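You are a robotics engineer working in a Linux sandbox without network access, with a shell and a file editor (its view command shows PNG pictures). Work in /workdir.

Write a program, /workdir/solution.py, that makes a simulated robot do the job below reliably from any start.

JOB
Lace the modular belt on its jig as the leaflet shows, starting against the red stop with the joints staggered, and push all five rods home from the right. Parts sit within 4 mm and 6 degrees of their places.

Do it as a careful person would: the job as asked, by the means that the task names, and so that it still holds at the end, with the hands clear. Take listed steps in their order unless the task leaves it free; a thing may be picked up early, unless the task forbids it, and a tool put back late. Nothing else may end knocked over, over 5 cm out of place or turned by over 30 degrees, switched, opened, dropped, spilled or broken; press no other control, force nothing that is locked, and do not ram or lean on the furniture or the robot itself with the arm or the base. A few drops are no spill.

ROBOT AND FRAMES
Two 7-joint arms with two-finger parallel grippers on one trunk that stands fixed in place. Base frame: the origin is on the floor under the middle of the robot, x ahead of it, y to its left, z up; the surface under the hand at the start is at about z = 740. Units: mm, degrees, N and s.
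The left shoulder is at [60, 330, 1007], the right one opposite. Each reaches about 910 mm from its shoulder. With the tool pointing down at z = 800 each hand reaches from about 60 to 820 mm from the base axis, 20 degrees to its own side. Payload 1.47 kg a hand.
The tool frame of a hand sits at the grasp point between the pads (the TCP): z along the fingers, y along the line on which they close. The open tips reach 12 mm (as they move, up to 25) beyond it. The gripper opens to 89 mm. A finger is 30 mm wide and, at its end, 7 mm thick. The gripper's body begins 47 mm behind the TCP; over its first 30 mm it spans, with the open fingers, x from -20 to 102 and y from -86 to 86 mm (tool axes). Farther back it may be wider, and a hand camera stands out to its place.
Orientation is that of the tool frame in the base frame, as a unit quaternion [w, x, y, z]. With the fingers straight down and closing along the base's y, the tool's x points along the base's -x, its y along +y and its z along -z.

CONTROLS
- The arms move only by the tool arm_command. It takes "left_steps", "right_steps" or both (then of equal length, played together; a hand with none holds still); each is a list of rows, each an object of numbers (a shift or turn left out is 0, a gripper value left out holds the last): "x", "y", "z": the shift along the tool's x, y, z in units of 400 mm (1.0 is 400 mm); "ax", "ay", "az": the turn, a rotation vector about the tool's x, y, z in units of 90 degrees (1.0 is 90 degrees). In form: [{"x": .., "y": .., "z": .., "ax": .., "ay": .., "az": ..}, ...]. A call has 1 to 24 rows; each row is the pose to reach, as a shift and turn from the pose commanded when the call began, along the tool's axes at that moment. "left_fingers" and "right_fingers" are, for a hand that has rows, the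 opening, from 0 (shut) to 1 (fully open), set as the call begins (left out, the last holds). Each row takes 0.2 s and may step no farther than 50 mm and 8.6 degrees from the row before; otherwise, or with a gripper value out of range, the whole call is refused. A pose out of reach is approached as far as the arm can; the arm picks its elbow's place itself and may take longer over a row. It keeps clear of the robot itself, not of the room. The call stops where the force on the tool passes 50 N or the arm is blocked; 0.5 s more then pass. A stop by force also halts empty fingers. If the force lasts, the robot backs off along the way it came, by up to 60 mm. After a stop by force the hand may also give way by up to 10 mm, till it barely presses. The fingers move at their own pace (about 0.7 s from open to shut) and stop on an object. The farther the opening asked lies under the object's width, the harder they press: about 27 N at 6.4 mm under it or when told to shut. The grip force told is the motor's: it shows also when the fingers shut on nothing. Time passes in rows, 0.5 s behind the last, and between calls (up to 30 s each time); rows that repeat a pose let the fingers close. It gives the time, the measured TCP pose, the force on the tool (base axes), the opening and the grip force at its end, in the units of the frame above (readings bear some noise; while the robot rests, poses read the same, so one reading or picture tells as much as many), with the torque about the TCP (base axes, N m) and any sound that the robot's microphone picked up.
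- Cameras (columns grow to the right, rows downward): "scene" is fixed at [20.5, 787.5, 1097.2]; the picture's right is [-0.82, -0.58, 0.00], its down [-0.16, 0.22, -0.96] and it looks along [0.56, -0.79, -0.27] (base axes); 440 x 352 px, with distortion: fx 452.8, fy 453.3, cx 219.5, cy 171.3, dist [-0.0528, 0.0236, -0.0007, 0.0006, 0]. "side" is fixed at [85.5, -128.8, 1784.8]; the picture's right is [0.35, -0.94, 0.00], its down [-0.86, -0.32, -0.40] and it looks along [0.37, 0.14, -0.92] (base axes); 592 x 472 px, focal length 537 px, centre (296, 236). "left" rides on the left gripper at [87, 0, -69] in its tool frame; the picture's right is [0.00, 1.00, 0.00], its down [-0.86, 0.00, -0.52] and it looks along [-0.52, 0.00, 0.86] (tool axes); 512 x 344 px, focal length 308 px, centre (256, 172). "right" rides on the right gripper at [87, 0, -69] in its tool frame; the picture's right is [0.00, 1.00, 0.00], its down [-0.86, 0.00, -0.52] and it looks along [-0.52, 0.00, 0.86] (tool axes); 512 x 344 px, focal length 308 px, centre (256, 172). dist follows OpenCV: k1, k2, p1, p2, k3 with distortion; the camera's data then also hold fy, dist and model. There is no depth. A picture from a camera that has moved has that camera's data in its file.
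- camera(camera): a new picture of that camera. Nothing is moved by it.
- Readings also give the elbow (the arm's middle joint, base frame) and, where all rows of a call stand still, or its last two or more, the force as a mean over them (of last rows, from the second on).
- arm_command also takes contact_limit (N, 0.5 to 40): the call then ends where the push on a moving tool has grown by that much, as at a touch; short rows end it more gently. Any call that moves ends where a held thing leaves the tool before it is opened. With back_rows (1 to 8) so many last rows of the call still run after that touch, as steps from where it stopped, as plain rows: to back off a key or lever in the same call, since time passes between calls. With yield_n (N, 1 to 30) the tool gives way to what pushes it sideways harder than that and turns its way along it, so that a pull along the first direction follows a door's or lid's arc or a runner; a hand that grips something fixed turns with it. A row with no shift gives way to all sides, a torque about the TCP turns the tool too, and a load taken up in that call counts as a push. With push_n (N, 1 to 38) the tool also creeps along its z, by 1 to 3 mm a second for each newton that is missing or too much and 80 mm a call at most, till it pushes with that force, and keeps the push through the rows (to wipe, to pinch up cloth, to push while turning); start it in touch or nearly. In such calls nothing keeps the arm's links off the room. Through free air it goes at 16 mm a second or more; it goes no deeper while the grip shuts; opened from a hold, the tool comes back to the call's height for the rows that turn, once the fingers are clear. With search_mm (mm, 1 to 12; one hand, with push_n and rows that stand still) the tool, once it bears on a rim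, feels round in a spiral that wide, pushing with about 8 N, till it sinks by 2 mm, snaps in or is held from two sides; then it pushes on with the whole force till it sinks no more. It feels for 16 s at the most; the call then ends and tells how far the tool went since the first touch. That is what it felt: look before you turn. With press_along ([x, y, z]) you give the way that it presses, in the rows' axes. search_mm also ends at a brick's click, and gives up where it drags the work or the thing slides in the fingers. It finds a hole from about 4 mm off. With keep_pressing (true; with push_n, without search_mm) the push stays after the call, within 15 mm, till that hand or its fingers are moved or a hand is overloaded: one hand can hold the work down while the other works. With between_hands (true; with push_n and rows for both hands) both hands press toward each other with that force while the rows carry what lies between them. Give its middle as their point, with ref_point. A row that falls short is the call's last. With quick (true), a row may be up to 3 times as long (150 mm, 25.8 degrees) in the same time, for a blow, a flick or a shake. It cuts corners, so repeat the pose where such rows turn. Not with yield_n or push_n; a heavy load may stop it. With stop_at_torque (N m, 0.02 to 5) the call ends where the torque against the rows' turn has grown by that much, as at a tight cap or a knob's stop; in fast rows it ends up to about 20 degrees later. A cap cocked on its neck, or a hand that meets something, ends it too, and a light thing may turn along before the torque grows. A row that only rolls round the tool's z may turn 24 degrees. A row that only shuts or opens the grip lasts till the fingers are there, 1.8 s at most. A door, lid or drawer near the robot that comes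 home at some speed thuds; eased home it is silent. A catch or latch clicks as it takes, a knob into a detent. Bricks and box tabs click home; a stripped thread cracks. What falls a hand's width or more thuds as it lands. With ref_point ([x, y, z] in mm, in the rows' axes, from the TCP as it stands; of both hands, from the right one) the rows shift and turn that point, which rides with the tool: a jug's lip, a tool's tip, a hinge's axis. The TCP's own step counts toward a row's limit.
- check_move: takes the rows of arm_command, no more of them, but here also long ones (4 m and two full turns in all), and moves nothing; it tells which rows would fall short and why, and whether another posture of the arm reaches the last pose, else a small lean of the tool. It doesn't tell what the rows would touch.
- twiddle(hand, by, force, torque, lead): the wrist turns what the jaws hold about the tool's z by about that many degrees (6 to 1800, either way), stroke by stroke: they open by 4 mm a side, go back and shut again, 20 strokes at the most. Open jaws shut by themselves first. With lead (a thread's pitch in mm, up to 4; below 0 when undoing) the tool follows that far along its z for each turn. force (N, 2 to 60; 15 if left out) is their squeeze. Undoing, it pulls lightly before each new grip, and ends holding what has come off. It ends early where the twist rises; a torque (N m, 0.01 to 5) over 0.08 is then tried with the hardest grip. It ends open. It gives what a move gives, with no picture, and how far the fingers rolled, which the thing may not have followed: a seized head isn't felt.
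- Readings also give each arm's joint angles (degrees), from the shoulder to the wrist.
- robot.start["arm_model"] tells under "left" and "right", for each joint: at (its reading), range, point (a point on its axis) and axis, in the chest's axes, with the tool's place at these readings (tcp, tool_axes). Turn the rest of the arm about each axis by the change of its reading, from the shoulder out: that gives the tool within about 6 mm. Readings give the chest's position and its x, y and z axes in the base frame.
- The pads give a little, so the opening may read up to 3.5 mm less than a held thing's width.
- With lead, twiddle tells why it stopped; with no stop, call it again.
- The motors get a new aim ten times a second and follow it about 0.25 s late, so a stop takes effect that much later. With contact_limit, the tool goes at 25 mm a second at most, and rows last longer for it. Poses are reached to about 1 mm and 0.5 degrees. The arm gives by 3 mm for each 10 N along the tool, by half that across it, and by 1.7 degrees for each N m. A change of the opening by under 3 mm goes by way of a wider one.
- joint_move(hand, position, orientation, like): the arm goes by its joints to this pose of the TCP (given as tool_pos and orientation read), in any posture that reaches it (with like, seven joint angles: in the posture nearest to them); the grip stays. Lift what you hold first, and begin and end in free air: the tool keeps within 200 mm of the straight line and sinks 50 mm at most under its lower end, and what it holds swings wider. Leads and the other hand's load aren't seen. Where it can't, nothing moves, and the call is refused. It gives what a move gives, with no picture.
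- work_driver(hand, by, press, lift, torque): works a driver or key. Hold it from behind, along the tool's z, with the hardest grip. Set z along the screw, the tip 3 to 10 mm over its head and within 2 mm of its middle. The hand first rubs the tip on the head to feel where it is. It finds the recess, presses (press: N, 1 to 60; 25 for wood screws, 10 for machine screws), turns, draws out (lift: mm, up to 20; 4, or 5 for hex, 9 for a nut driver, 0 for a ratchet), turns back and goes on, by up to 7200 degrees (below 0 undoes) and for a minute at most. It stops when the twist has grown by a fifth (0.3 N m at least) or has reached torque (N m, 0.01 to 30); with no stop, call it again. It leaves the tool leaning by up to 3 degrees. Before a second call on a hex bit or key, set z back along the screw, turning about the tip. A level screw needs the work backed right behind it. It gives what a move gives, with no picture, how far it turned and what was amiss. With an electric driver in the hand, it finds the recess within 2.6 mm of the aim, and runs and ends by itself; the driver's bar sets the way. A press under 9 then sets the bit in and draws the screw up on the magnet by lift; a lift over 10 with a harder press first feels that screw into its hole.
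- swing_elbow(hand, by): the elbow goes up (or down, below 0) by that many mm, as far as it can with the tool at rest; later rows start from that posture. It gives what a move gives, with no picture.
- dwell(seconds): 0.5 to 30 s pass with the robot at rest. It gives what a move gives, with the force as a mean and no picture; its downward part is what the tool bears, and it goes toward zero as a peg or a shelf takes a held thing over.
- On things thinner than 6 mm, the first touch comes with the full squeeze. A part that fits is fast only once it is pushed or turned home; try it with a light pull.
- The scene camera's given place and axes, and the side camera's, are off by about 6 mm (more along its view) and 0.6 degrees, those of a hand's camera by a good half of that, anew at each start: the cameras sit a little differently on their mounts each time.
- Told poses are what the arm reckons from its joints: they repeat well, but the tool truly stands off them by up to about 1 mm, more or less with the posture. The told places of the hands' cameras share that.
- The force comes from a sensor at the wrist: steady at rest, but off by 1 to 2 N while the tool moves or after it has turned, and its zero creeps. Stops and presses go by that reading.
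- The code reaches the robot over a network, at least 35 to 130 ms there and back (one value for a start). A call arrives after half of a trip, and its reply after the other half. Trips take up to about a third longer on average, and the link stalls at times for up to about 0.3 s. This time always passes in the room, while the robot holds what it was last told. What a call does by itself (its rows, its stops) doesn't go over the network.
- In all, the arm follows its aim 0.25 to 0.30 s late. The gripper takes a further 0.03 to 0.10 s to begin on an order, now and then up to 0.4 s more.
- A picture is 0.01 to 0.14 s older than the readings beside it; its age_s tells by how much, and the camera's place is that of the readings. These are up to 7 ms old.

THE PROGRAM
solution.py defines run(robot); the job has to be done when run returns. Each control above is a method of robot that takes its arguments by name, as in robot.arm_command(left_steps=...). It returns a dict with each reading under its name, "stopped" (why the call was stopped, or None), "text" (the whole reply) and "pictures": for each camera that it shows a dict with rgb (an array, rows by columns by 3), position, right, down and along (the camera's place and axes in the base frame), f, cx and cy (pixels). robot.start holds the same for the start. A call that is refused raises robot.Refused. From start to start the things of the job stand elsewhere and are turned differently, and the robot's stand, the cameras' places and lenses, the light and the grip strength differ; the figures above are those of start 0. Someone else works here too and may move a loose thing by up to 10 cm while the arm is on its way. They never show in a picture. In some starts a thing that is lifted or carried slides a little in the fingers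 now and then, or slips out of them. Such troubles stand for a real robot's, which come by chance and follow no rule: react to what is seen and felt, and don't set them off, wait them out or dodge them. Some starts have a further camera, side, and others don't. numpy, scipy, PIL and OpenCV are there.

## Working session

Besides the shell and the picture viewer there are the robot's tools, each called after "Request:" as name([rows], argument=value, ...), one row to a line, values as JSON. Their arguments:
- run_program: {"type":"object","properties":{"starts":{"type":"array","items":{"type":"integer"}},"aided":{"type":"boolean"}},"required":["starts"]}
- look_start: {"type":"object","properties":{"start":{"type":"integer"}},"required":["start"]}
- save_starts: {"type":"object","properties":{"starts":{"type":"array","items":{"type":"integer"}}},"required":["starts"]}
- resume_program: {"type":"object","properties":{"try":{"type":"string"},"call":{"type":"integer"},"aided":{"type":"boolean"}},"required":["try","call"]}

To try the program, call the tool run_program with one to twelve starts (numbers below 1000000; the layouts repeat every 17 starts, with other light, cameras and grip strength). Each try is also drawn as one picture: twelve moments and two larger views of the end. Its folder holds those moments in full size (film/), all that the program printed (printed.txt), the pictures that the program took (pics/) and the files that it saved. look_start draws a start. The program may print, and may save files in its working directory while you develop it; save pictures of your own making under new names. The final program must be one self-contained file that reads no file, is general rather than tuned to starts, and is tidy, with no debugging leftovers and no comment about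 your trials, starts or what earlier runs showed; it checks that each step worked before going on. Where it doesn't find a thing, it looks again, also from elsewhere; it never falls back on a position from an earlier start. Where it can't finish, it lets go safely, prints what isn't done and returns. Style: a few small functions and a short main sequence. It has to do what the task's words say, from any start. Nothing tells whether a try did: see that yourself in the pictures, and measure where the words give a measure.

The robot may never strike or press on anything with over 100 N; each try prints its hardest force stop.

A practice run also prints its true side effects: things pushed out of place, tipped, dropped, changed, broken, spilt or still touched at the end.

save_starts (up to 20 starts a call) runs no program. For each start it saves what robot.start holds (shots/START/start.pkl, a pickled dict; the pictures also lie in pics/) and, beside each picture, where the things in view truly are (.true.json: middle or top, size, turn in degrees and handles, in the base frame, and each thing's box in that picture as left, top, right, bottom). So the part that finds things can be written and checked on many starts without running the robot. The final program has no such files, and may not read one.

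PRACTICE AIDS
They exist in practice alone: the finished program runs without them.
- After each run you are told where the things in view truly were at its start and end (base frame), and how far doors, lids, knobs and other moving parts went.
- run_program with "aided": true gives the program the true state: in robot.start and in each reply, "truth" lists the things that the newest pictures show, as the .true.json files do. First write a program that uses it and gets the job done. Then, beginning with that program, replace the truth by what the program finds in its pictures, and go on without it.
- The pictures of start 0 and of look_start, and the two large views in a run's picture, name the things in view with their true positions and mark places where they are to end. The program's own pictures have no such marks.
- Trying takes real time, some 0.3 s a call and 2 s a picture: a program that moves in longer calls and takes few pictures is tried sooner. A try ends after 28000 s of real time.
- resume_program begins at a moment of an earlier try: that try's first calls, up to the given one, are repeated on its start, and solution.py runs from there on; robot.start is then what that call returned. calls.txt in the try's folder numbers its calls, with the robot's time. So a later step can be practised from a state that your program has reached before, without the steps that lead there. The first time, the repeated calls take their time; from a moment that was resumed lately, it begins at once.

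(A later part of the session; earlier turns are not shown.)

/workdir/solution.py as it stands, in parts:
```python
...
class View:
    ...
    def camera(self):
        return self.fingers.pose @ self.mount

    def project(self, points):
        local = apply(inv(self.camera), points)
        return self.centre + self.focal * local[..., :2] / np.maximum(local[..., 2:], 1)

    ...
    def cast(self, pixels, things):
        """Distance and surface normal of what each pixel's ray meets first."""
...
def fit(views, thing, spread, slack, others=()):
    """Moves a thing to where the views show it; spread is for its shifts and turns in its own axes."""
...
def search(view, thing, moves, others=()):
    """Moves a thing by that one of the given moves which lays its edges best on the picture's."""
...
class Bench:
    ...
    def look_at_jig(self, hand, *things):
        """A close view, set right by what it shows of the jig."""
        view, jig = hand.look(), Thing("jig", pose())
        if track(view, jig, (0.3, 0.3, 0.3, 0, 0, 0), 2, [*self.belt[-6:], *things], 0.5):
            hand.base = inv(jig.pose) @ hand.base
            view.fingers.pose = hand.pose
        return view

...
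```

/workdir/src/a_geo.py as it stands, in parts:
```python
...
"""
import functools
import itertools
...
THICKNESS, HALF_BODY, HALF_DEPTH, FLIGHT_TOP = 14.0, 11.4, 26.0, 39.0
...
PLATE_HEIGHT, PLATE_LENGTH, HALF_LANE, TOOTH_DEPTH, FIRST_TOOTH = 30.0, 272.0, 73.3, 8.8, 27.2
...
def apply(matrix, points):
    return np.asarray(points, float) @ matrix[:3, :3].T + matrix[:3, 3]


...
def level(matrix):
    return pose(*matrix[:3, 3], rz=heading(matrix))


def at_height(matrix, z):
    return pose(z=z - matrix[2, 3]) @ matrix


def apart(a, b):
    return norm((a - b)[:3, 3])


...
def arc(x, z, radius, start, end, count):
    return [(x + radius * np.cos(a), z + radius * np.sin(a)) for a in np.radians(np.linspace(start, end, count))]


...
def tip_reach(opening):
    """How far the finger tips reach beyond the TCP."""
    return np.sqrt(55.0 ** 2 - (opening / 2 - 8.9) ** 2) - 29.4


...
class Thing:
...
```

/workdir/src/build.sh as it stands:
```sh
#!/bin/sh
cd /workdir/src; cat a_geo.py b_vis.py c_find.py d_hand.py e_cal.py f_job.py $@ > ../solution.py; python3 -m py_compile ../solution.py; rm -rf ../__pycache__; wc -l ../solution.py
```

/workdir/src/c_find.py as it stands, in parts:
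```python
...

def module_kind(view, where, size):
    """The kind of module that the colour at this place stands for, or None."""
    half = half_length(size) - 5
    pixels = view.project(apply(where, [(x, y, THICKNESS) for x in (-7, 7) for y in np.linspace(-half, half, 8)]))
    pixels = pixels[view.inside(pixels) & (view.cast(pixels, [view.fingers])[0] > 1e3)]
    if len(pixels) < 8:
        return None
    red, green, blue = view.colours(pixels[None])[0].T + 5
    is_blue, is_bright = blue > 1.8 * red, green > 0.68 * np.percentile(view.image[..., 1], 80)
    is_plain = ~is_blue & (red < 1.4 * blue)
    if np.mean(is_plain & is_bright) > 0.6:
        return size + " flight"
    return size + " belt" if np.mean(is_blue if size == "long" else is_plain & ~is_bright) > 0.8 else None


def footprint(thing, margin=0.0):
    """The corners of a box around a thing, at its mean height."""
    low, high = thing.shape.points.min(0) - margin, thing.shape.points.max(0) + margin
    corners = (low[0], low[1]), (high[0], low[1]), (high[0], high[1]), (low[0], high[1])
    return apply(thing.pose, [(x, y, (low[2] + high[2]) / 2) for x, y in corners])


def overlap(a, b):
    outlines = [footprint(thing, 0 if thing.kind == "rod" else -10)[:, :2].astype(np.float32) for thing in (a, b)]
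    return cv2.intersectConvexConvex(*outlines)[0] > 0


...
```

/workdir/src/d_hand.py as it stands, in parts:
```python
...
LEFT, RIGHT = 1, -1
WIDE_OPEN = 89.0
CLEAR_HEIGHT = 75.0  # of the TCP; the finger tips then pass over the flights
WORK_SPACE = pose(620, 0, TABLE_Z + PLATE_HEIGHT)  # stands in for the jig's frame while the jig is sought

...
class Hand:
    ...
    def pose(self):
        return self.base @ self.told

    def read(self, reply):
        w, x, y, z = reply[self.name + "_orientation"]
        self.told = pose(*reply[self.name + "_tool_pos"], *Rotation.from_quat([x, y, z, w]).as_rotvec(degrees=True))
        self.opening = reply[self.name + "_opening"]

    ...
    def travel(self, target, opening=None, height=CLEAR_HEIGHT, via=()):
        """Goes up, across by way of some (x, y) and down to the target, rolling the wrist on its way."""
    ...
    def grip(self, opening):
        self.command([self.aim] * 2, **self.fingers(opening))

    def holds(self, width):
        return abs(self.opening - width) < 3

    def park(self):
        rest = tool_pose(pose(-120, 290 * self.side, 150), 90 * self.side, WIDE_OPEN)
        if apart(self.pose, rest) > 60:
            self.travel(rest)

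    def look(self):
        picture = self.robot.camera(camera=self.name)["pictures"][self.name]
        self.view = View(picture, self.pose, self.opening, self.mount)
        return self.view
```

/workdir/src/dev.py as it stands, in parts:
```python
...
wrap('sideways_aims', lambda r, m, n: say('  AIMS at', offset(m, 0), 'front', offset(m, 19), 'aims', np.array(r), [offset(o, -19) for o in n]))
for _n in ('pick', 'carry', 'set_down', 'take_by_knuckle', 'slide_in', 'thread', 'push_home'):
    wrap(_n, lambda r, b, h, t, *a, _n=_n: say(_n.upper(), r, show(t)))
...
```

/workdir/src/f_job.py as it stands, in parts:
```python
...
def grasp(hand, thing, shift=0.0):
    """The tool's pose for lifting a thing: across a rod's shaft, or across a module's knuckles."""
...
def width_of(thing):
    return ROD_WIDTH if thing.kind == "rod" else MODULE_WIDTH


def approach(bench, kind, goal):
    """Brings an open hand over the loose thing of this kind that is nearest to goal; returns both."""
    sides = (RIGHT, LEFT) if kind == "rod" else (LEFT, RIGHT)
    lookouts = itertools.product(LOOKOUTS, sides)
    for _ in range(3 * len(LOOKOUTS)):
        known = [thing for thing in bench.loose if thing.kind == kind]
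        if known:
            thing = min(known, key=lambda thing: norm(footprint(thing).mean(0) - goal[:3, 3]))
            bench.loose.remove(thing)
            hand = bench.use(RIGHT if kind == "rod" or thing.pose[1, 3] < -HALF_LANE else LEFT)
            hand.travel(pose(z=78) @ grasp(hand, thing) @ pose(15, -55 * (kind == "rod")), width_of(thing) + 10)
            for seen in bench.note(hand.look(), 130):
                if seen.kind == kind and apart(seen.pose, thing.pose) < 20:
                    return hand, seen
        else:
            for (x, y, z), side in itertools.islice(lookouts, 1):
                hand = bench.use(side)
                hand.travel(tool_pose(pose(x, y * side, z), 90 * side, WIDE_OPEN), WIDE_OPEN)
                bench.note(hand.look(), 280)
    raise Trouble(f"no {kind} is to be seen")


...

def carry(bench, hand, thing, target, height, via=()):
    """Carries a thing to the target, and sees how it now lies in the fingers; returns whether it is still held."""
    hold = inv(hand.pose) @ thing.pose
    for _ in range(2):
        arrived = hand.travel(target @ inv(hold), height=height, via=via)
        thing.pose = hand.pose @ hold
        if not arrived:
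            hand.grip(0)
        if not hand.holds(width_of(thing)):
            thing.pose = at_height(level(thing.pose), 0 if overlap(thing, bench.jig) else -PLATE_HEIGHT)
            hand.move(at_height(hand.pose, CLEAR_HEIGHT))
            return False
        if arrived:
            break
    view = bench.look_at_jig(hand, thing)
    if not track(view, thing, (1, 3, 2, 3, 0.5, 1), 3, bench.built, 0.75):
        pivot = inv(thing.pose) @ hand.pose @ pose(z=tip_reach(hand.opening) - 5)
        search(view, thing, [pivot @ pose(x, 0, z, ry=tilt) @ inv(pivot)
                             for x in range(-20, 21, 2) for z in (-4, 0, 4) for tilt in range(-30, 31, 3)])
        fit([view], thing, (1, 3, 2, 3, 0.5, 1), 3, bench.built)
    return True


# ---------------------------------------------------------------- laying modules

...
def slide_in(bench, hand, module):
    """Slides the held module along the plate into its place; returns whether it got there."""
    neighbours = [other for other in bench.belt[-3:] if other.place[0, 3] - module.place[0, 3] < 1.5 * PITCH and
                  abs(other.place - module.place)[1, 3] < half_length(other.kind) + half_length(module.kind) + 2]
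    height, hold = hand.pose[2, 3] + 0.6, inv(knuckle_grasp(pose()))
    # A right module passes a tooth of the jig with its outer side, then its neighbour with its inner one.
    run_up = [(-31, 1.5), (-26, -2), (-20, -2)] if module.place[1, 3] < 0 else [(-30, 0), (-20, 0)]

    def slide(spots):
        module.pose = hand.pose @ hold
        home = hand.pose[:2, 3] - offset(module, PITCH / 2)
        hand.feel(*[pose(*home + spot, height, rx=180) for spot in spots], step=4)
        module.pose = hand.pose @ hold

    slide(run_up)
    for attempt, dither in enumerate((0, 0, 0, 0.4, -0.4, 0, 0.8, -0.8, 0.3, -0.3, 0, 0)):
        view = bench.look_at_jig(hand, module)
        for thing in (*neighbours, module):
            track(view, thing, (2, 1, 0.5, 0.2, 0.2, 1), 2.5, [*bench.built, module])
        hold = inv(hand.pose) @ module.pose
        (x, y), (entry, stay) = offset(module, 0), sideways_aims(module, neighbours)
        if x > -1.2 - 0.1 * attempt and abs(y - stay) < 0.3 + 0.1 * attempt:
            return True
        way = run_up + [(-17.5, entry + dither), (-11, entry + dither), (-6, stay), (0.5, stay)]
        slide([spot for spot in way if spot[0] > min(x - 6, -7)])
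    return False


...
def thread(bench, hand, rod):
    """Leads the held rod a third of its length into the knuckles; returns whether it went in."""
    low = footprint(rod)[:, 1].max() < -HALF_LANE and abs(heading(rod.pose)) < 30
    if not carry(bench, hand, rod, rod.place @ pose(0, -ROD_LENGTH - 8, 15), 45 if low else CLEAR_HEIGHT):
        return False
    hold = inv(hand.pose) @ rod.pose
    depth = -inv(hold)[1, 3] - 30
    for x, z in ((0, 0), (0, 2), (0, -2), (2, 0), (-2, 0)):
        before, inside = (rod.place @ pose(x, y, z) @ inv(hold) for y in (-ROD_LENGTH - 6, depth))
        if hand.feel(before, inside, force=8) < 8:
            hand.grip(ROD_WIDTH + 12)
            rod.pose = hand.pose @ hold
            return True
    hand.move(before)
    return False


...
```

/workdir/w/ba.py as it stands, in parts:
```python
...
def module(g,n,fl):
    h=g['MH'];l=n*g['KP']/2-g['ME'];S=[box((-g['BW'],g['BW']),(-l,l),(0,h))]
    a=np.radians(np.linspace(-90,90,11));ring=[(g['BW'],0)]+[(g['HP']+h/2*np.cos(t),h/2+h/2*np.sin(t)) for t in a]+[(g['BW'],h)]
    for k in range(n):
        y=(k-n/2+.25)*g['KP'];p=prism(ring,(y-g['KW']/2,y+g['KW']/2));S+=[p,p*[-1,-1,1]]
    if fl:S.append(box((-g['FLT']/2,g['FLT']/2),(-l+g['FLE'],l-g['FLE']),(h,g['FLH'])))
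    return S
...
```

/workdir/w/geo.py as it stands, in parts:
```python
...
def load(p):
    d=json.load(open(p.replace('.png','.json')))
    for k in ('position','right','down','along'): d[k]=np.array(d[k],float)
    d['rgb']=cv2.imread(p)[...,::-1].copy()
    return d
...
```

```bash
cd /workdir/src; python3 - <<'E'
s=open('c_find.py').read()
s=s.replace("def module_kind(view, where, size):","def module_kind(view, where, size, others):").replace("view.cast(pixels, [view.fingers])[0] > 1e3)]","view.cast(pixels, [view.fingers, *others])[0] > distances)]")
s=s.replace('''    pixels = view.project(apply(where, [(x, y, THICKNESS) for x in (-7, 7) for y in np.linspace(-half, half, 8)]))
''','''    points = apply(where, [(x, y, THICKNESS) for x in (-8, 8) for y in np.linspace(-half, half, 8)])
    pixels, distances = view.project(points), norm(points - view.camera[:3, 3], axis=1)
''').replace("module_kind(view, where, size)\n","module_kind(view, where, size, others)\n")
s=s.replace('''def overlap(a, b):
    outlines = [footprint(thing, 0 if thing.kind == "rod" else -10)''','''def overlap(a, b, margin=-10):
    outlines = [footprint(thing, 0 if thing.kind == "rod" else margin)''')
open('c_find.py','w').write(s)

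s=open('d_hand.py').read()
s=s.replace('''        if apart(self.pose, rest) > 60:
            self.travel(rest)
''','''        if apart(self.pose, rest) > 60:
            self.travel(rest)
        if abs(self.joints[2]) > 45:
            self.unwind()

    def unwind(self):
        """Brings the elbow back over the shoulder, with the tool ending where it is."""
        x, y, z, w = Rotation.from_matrix(self.aim[:3, :3]).as_quat().tolist()
        with contextlib.suppress(self.robot.Refused):
            self.read(self.robot.joint_move(hand=self.name, position=self.aim[:3, 3].tolist(),
                                            orientation=[w, x, y, z], like=ELBOW_UP))
''').replace('''        self.opening = reply[self.name + "_opening"]''','''        self.opening, self.joints = reply[self.name + "_opening"], reply[self.name + "_joint angles"]''')
s=s.replace("WIDE_OPEN = 89.0\n","WIDE_OPEN = 89.0\nELBOW_UP = [0, 0, 0, 120, 0, 60, -90]\n")
open('d_hand.py','w').write(s)
s=open('a_geo.py').read().replace("import functools","import contextlib\nimport functools");open('a_geo.py','w').write(s)

s=open('f_job.py').read()
s=s.replace('''            hand.travel(pose(z=78) @ grasp(hand, thing) @ pose(15, -55 * (kind == "rod")), width_of(thing) + 10)
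''','''            aside = pose(15, -55) if kind == "rod" else pose(-12)
            hand.travel(pose(z=80) @ grasp(hand, thing) @ aside, width_of(thing) + 10)
''')
a=s.index('def carry');b=s.index('# ---------------------------------------------------------------- laying')
s=s[:a]+'''def draw_clear(bench, hand, module):
    """Draws a gripped module out from under the jig's overhanging edge."""
    def trouble(shift):
        moved = Thing(module.kind, shift @ module.pose)
        crowded = any(overlap(moved, other, 1) for other in bench.loose if other is not module)
        return overlap(moved, bench.jig, 2.5), crowded, norm(shift[:3, 3])

    if module.pose[2, 3] < -PLATE_HEIGHT / 2 and overlap(module, bench.jig, 2.5):
        shift = min((pose(*spot, 1) for radius in range(3, 46, 3) for spot in arc(0, 0, radius, 0, 330, 12)), key=trouble)
        hand.feel(shift @ hand.pose)


def let_go(hand):
    """Sets down whatever the fingers hold, where they are, and lifts them clear."""
    if hand.opening > 2:
        hand.feel(at_height(hand.pose, tip_reach(hand.opening) - PLATE_HEIGHT + 1), force=3)
        hand.grip(min(hand.opening + 8, WIDE_OPEN))
    hand.move(at_height(hand.pose, CLEAR_HEIGHT))


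def see_in_hand(bench, hand, thing):
    """Finds how a held thing lies in the fingers, should it have slid."""
    view = bench.look_at_jig(hand, thing)
    if fit([view], thing, (1, 1, 0.3, 0.2, 0.2, 0.5), 3, bench.built) < 0.8:
        slid = Thing(thing.kind, thing.pose)
        pivot = inv(thing.pose) @ hand.pose @ pose(z=tip_reach(hand.opening) - 5)
        search(view, slid, [pivot @ pose(x, 0, z, ry=tilt) @ inv(pivot)
                            for x in range(-20, 21, 2) for z in (-3, 0, 3) for tilt in range(-30, 31, 3)])
        if fit([view], slid, (1, 3, 2, 3, 4 * (thing.kind != "rod"), 1), 4, bench.built) > thing.match + 0.1:
            thing.pose, thing.match = slid.pose, slid.match


def carry(bench, hand, thing, target, height, via=()):
    """Lifts a gripped thing and carries it to the target; returns whether it is still held."""
    hold = inv(hand.pose) @ thing.pose
    draw_clear(bench, hand, thing)
    lifted = hand.move(at_height(hand.pose, height), step=20) and hand.holds(width_of(thing))
    if lifted and hand.travel(target @ inv(hold), height=height, via=via) and hand.holds(width_of(thing)):
        thing.pose = hand.pose @ hold
        see_in_hand(bench, hand, thing)
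        return True
    thing.pose = level(hand.pose @ hold)
    thing.pose = at_height(thing.pose, 0 if overlap(thing, bench.jig) else -PLATE_HEIGHT)
    hand.grip(0)
    let_go(hand)
    return False


'''+s[b:]
s=s.replace('''    hand.move(before)
    return False
''','''    hand.move(before, pose(y=-25) @ before)
    let_go(hand)
    return False
''')
s=s.replace("if x > -1.2 - 0.1 * attempt and abs(y - stay) < 0.3 + 0.1 * attempt:","if x > -1.4 - 0.1 * attempt and abs(y - stay) < 0.35 + 0.1 * attempt:").replace("(-6, stay), (0.5, stay)]","(-6, stay), (0.3, stay)]")
open('f_job.py','w').write(s)
s=open('dev.py').read()
s=s.replace("for _n in ('pick',","for _n in ('see_in_hand', 'pick',")
open('dev.py','w').write(s)
E
./build.sh dev.py; cd ../w; cat > rp.py <<'E'
# replay a log through the present (or the run's own) program: rp.py rundir [own]
import sys,glob,pickle,io
d=glob.glob(f'/workdir/runs/{sys.argv[1]}')[0];st,L=pickle.load(open(d+'/log.pkl','rb'))
class End(BaseException): pass
class R:
    start=st;n=0;stop=10**9
    class Refused(Exception): pass
    def __getattr__(s,k):
        def f(**a):
            if s.n>=min(len(L),s.stop): raise End
            if (k=='camera')!=(L[s.n][0]=='camera'):
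                if k!='camera': return s.last
                while L[s.n][0]!='camera': s.n+=1
            s.n+=1
            if k!='camera': s.last=L[s.n-1][2]
            return L[s.n-1][2]
        return f
G={'REPLAY':1,'TRACE':open('/workdir/w/trace.txt','w')}
exec(open(d+'/solution.py' if 'own' in sys.argv else '/workdir/solution.py').read(),G)
r=R()
if __name__=='__main__':
    try: G['run'](r)
    except End: print('end at',r.n)
E
cat > t10.py <<'E'
__name__='x';exec(open('rp.py').read())
H=G['Hand'];H.unwind=lambda s:None
mv=H.move
def move(s,*t,**k):
    if sys._getframe(1).f_code.co_name=='carry': return True
    return mv(s,*t,**k)
H.move=move
fl=H.feel
def feel(s,*t,**k):
    if sys._getframe(1).f_code.co_name=='draw_clear': print('draw',(t[0]-s.pose)[:3,3]);return 0
    return fl(s,*t,**k)
H.feel=feel
try: G['run'](r)
except End: print('end at',r.n)
E
time python3 t10.py 006_start2; grep -E 'SEE_IN|APPR' trace.txt | cut -c1-100
```

```text
1044 ../solution.py
APPROACH left long belt [-80.81 158.7  -29.99   0.     0.    -5.63] m0.99
SEE_IN_HAND None long belt [-78.84  21.1   16.94  -0.02  -0.08   0.06] m0.93
APPROACH left short belt [-260.09  150.67  -30.25    0.      0.     -4.94] m1.00
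APPROACH left short belt [-244.11  176.69  -30.5     0.      0.    -10.43] m1.00
SEE_IN_HAND None short belt [-77.44 -45.09  17.03   0.06   0.36   0.05] m0.90Traceback (most recent call last):
  File "/workdir/w/t10.py", line 13, in <module>
    try: G['run'](r)
         ~~~~~~~~^^^
  File "<string>", line 1041, in run
  File "<string>", line 990, in run
  File "<string>", line 902, in lay_module
  File "<string>", line 1027, in w
  File "<string>", line 726, in approach
  File "<string>", line 604, in look
KeyError: 'right'

real	0m11.690s
user	0m11.484s
sys	0m0.260s
```

```bash
cd /workdir/src && cat build.sh && wc -l *.py && cat a_geo.py b_vis.py
```

```text
#!/bin/sh
cd /workdir/src; cat a_geo.py b_vis.py c_find.py d_hand.py e_cal.py f_job.py $@ > ../solution.py; python3 -m py_compile ../solution.py; rm -rf ../__pycache__; wc -l ../solution.py
  170 a_geo.py
  174 b_vis.py
  153 c_find.py
  109 d_hand.py
   48 dev.py
   77 e_cal.py
  313 f_job.py
   37 x1.py
   27 x2.py
 1108 total
"""Laces a modular belt on its jig, row by row and rod by rod, in the order of the leaflet.

All things are found by fitting the edges of their known shapes to the hand cameras' pictures.
Poses are 4 x 4 matrices in the jig's frame; lengths are in mm, angles in degrees, forces in N.
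"""
import contextlib
import functools
import itertools

import cv2
import numpy as np
from numpy.linalg import inv, norm
from scipy.signal import fftconvolve
from scipy.spatial.transform import Rotation

# The leaflet's rows from the red stop on, each as (left module, right module).
ROWS = [("long belt", "short belt"), ("short flight", "long flight"), ("long belt", "short belt"),
        ("short belt", "long belt"), ("long flight", "short flight"), ("short belt", "long belt")]

TABLE_Z = 740.0
PITCH, KNUCKLE_PITCH, KNUCKLE_WIDTH = 38.0, 24.0, 11.2
THICKNESS, HALF_BODY, HALF_DEPTH, FLIGHT_TOP = 14.0, 11.4, 26.0, 39.0
ROD_LENGTH, ROD_HEAD, ROD_RADIUS, RACK_HEIGHT = 143.0, 7.1, 3.0, 17.0
PLATE_HEIGHT, PLATE_LENGTH, HALF_LANE, TOOTH_DEPTH, FIRST_TOOTH = 30.0, 272.0, 73.3, 8.8, 27.2


# ---------------------------------------------------------------- poses and shapes

def pose(x=0.0, y=0.0, z=0.0, rx=0.0, ry=0.0, rz=0.0):
    matrix = np.eye(4)
    matrix[:3, :3] = Rotation.from_rotvec([rx, ry, rz], degrees=True).as_matrix()
    matrix[:3, 3] = x, y, z
    return matrix


def coordinates(matrix):
    """The inverse of pose(): shift and rotation vector."""
    return np.r_[matrix[:3, 3], Rotation.from_matrix(matrix[:3, :3]).as_rotvec(degrees=True)]


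def apply(matrix, points):
    return np.asarray(points, float) @ matrix[:3, :3].T + matrix[:3, 3]


def heading(matrix):
    """The turn about the vertical, taken from the y axis: 0 where that points to the robot's left."""
    return np.degrees(np.arctan2(-matrix[0, 1], matrix[1, 1]))


def level(matrix):
    return pose(*matrix[:3, 3], rz=heading(matrix))


def at_height(matrix, z):
    return pose(z=z - matrix[2, 3]) @ matrix


def apart(a, b):
    return norm((a - b)[:3, 3])


def unit(vectors):
    return vectors / np.maximum(norm(vectors, axis=-1, keepdims=True), 1e-9)


def prism(outline, ys):
    """A convex solid along y, as its two end faces; the outline is in x and z."""
    return np.array([[(x, y, z) for x, z in outline] for y in ys], float)


def box(xs, ys, zs):
    return prism([(xs[0], zs[0]), (xs[1], zs[0]), (xs[1], zs[1]), (xs[0], zs[1])], ys)


def arc(x, z, radius, start, end, count):
    return [(x + radius * np.cos(a), z + radius * np.sin(a)) for a in np.radians(np.linspace(start, end, count))]


def cone(ys, radii):
    return np.concatenate([prism(arc(0, 0, r, 0, 345, 24), [y]) for y, r in zip(ys, radii)])


def face_planes(solid):
    """Outward normals and offsets of a solid's sides, then of its two ends."""
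    first, second = solid
    normals = unit(np.vstack([np.cross(np.roll(first, -1, 0) - first, second - first), [[0, 1, 0]] * 2]))
    points = np.vstack([first, first[0], second[0]])
    normals *= np.sign(((points - solid.mean((0, 1))) * normals).sum(1))[:, None]
    return normals, (normals * points).sum(1)


class Shape:
    """A union of convex solids, with points along their edges and the faces that meet there."""

    def __init__(self, solids, spacing=1.5):
        self.solids = solids
        self.planes = [face_planes(solid) for solid in solids]
        samples = []
        for (first, second), (normals, _) in zip(solids, self.planes):
            for i in range(len(first)):
                for a, b, other in ((first[i - 1], first[i], -2), (second[i - 1], second[i], -1),
                                    (first[i], second[i], i)):
                    count = max(1, int(norm(b - a) / spacing))
                    samples += [(a + (b - a) * (k + 0.5) / count, unit(b - a), normals[:-2][i - 1], normals[other])
                                for k in range(count)]
        self.points, self.tangents, self.normals_a, self.normals_b = np.array(samples).transpose(1, 0, 2)


def half_length(kind):
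    return (2 if "long" in kind else 1) * KNUCKLE_PITCH - 0.4


def knuckle_places(kind):
    """Where along a module its front knuckles are; the rear ones are at the opposite places."""
    return np.arange(KNUCKLE_WIDTH / 2 - half_length(kind), half_length(kind), KNUCKLE_PITCH)


def module_shape(kind):
    """Origin in the middle of the underside, y along the hinges."""
    half, radius = half_length(kind), THICKNESS / 2
    outline = [(HALF_BODY, 0)] + arc(PITCH / 2, radius, radius, -90, 90, 11) + [(HALF_BODY, THICKNESS)]
    solids = [box((-HALF_BODY, HALF_BODY), (-half, half), (0, THICKNESS))]
    for y in knuckle_places(kind):
        knuckle = prism(outline, (y - KNUCKLE_WIDTH / 2, y + KNUCKLE_WIDTH / 2))
        solids += [knuckle, knuckle * [-1, -1, 1]]
    if "flight" in kind:
        solids.append(box((-1.9, 1.9), (1 - half, half - 1), (THICKNESS, FLIGHT_TOP - 0.3)))
    return Shape(solids)


def rod_shape():
    """Origin under the head, y toward the tip."""
    return Shape([cone((-ROD_HEAD, 0), (5, 5)), cone((0, ROD_LENGTH - 5), (ROD_RADIUS, ROD_RADIUS)),
                  cone((ROD_LENGTH - 5, ROD_LENGTH), (ROD_RADIUS, 0.9))], 1.0)


def jig_shape():
    """Origin on the plate at the red stop, in the middle of the lane; the rows follow along -x."""
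    right, left = -HALF_LANE - TOOTH_DEPTH, HALF_LANE + 12
    teeth = [box((-x - 8, -x + 8), (right, -HALF_LANE), (0, 5.1)) for x in FIRST_TOOTH + PITCH * np.arange(len(ROWS))]
    return Shape([box((-PLATE_LENGTH, 10.3), (right + 0.3, left), (-9.5, 0)),
                  box((0, 10.3), (right, HALF_LANE), (0, 11.8)),
                  box((-PLATE_LENGTH, 10.3), (HALF_LANE, left), (0, 11.9))] + teeth, 2.0)


def tip_reach(opening):
    """How far the finger tips reach beyond the TCP."""
    return np.sqrt(55.0 ** 2 - (opening / 2 - 8.9) ** 2) - 29.4


def finger_shape(opening):
    """Plates, pads, backs and links of both fingers in the tool's frame."""
    def slab(half, short, ys):
        end = tip_reach(opening) - short
        corners = arc(half - 4, end - 4, 4, 0, 90, 5) + arc(4 - half, end - 4, 4, 90, 180, 5)
        return prism([(half, end - 45)] + corners + [(-half, end - 45)], opening / 2 + np.array(ys))

    solids = [slab(16.1, 0, (2.2, 7)), slab(14.9, 1.2, (0.2, 2.2)), slab(8, 9.2, (7, 14)), slab(16, 38, (0, 26))]
    return Shape(solids + [solid * [1, -1, 1] for solid in solids], 1.0)


SHAPES = {kind: module_shape(kind) for row in ROWS for kind in row}
SHAPES.update(rod=rod_shape(), jig=jig_shape())


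class Thing:
    def __init__(self, kind, where, shape=None):
        self.kind, self.pose, self.shape = kind, where, shape or SHAPES[kind]
        self.match = 0.0  # the share of its edges that the pictures confirmed
        self.place = None  # the pose in which it is to end


# ---------------------------------------------------------------- fitting shapes to pictures

CAMERA_MOUNT = pose(87, 0, -68.6, ry=-31.14) @ pose(rz=90)


class View:
    """A picture with the poses of its camera and of the fingers that show in it."""

    def __init__(self, picture, tool, opening, mount):
        self.fingers = Thing("fingers", tool, finger_shape(opening))
        self.mount = mount
        self.focal, self.centre = picture["f"], np.array([picture["cx"], picture["cy"]]) - 0.5
        self.image = cv2.GaussianBlur(np.asarray(picture["rgb"], np.float32), (0, 0), 0.7)

    @property
    def camera(self):
        return self.fingers.pose @ self.mount

    def project(self, points):
        local = apply(inv(self.camera), points)
        return self.centre + self.focal * local[..., :2] / np.maximum(local[..., 2:], 1)

    def rays(self, pixels):
        return unit(np.c_[(pixels - self.centre) / self.focal, np.ones(len(pixels))] @ self.camera[:3, :3].T)

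    def on_plane(self, pixels, z):
        eye, rays = self.camera[:3, 3], self.rays(pixels)
        return eye + rays * (z - eye[2]) / np.minimum(rays[:, 2:], -0.05)

    def inside(self, pixels):
        return ((pixels > 4) & (pixels < np.array(self.image.shape[1::-1]) - 5)).all(-1)

    def shows(self, points):
        """Whether all the points are in the picture and not behind the fingers."""
        pixels = self.project(points)
        return self.inside(pixels).all() and self.cast(pixels, [self.fingers])[0].min() > 1e3

    def colours(self, pixels):
        return cv2.remap(self.image, pixels.astype(np.float32), None, cv2.INTER_CUBIC, borderMode=cv2.BORDER_REPLICATE)

    def cast(self, pixels, things):
        """Distance and surface normal of what each pixel's ray meets first."""
        rays, depth, normal = self.rays(pixels), np.full(len(pixels), 1e4), np.zeros((len(pixels), 3))
        for thing in things:
            eye, local = apply(inv(thing.pose), self.camera[:3, 3]), rays @ thing.pose[:3, :3]
            for solid, (normals, offsets) in zip(thing.shape.solids, thing.shape.planes):
                corners = solid.reshape(-1, 3)
                middle = corners.mean(0)
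                aside = norm(middle - eye) ** 2 - (local @ (middle - eye)) ** 2
                near = np.flatnonzero(aside < ((corners - middle) ** 2).sum(1).max())
                slope = local[near] @ normals.T + 1e-12
                steps = (offsets - normals @ eye) / slope
                entries = np.where(slope < 0, steps, -np.inf)
                entry = entries.max(1)
                hit = (entry > 0) & (entry < np.minimum(np.where(slope > 0, steps, np.inf).min(1), depth[near]))
                depth[near[hit]] = entry[hit]
                normal[near[hit]] = normals[entries.argmax(1)[hit]] @ thing.pose[:3, :3].T
        return depth, normal


def visible_edges(view, thing, others=()):
    """Those edge points of a thing that should show, and the direction across each in the picture."""
    shape = thing.shape
    to_eye = apply(inv(thing.pose), view.camera[:3, 3]) - shape.points
    facing_a, facing_b = (unit(to_eye) * shape.normals_a).sum(1), (unit(to_eye) * shape.normals_b).sum(1)
    crease = (np.minimum(facing_a, facing_b) > 0.08) & ((shape.normals_a * shape.normals_b).sum(1) < 0.5)
    pixels = view.project(apply(thing.pose, shape.points))
    chosen = ((facing_a * facing_b < 0) | crease) & view.inside(pixels)
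    points, pixels, distance = shape.points[chosen], pixels[chosen], norm(to_eye[chosen], axis=1)
    along = view.project(apply(thing.pose, points + 0.1 * shape.tangents[chosen])) - pixels
    across = unit(along[:, ::-1] * [1, -1])
    scene = {thing, view.fingers, *others}
    depth, normal = view.cast(np.vstack([pixels, pixels + across, pixels - across]), scene)
    depth, normal = depth.reshape(3, -1), normal.reshape(3, -1, 3)
    smooth = ((normal[1] * normal[2]).sum(1) > 0.9) & (abs(depth[1] - depth[2]) < 4)
    shown = (depth[0] > distance - 0.5) & (depth.min(0) > distance - 8) & ~smooth
    if thing.kind == "fingers":
        shown &= (depth.max(0) > 1e3) & (points[:, 2] > shape.points[:, 2].max() - 25)
    return points[shown], across[shown]


def find_edges(view, pixels, across, reach):
    """The clearest step in colour within reach of each pixel, and how far to trust it."""
    steps = np.arange(-reach - 1, reach + 1.1, 0.5)
    profile = view.colours(pixels[:, None] + across[:, None] * steps[:, None])
    slope = norm(profile[:, 2:] - profile[:, :-2], axis=2)
    before, here, after, steps = slope[:, :-2], slope[:, 1:-1], slope[:, 2:], steps[2:-2]
    merit = (here > before) * (here >= after) * here * np.exp(-0.5 * (steps / (0.6 * reach)) ** 2)
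    best = np.arange(len(pixels)), merit.argmax(1)
    fine = (after - before)[best] / np.maximum((2 * here - before - after)[best], 1e-6)
    found = pixels + across * (steps[best[1]] + 0.25 * np.clip(fine, -1, 1))[:, None]
    return found, np.clip((here[best] - 2.5) / 6, 0, 1) * (merit[best] > 0)


def refine(sights, place, spread, slack, others=()):
    """Finds the values for which place(values) lays the things' edges on those in the views.

    sights are pairs of a view and a thing; spread is how far from zero each value may be expected,
    and slack how many mm the edges may be off. Returns the share of the edges that are confirmed.
    """
    spread = np.array(spread, float)
    values, share = np.zeros(len(spread)), 0.0

    def misses(scaled, edges):
        place(scaled * spread)
        return np.concatenate([((view.project(apply(thing.pose, points)) - found) * across).sum(1)
                               for view, thing, points, across, found in edges])

    for narrowing in (1, 0.75, 0.5, 0.3, 0):
        edges, trust, reaches = [], [], []
        for view, thing in sights:
            points, across = visible_edges(view, thing, others)
            if len(points) >= 20:
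                places = apply(thing.pose, points)
                reach = max(2, round(narrowing * slack * view.focal / norm(places - view.camera[:3, 3], axis=1).mean()))
                found, clarity = find_edges(view, view.project(places), across, reach)
                edges.append((view, thing, points, across, found))
                trust, reaches = np.r_[trust, clarity], np.r_[reaches, [reach] * len(points)]
        if not edges:
            return 0.0
        miss = misses(values, edges)
        slopes = np.stack([misses(values + nudge, edges) - miss for nudge in 1e-3 * np.eye(len(values))], 1) * 1e3
        step = np.zeros(len(values))
        for scale in (0.5, 0.35, 0.25, 0.2, 0.2):
            weighted = slopes.T * (0.5 * trust / (1 + ((miss + slopes @ step) / (scale * reaches)) ** 2))
            step = -np.linalg.solve(weighted @ slopes + np.eye(len(values)), weighted @ miss + values)
        values = values + step
        share = np.mean((abs(misses(values, edges)) < 0.8) & (trust > 0.2))
    return share


def fit(views, thing, spread, slack, others=()):
    """Moves a thing to where the views show it; spread is for its shifts and turns in its own axes."""
    start = thing.pose

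    def place(values):
        thing.pose = start @ pose(*values)

    thing.match = refine([(view, thing) for view in views], place, spread, slack, others)
    return thing.match


def track(view, thing, spread, slack, others=(), least=0.55):
    """Like fit(), but leaves the thing where it was unless the view confirms it; returns whether it did."""
    before = thing.pose
    if fit([view], thing, spread, slack, others) < least:
        thing.pose = before
    return thing.match >= least


def search(view, thing, moves, others=()):
    """Moves a thing by that one of the given moves which lays its edges best on the picture's."""
    points, across = visible_edges(view, thing, others)
    if len(points) < 20:
        return
    field, wanted = edge_field(view.image, 1.5), (across @ [1, -1j]) ** 2

    def score(move):
        pixels = view.project(apply(thing.pose @ move, points))
        inside = view.inside(pixels)
        column, row = np.rint(pixels[inside]).astype(int).T
        return (field[row, column] * wanted[inside]).real.sum()

    thing.pose = thing.pose @ max(moves, key=score)


def edge_field(image, blur):
    """Edge directions as complex numbers of twice their angle, near 1 in size on clear edges."""
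    gradient = (cv2.Sobel(image, cv2.CV_32F, 1, 0) + 1j * cv2.Sobel(image, cv2.CV_32F, 0, 1)) / 8
    energy = (abs(gradient) ** 2).sum(2)
    field = (gradient ** 2).sum(2) / (energy + 0.5 * cv2.GaussianBlur(energy, (0, 0), 3) + 30)
    return cv2.GaussianBlur(field.real, (0, 0), blur) + 1j * cv2.GaussianBlur(field.imag, (0, 0), blur)
```

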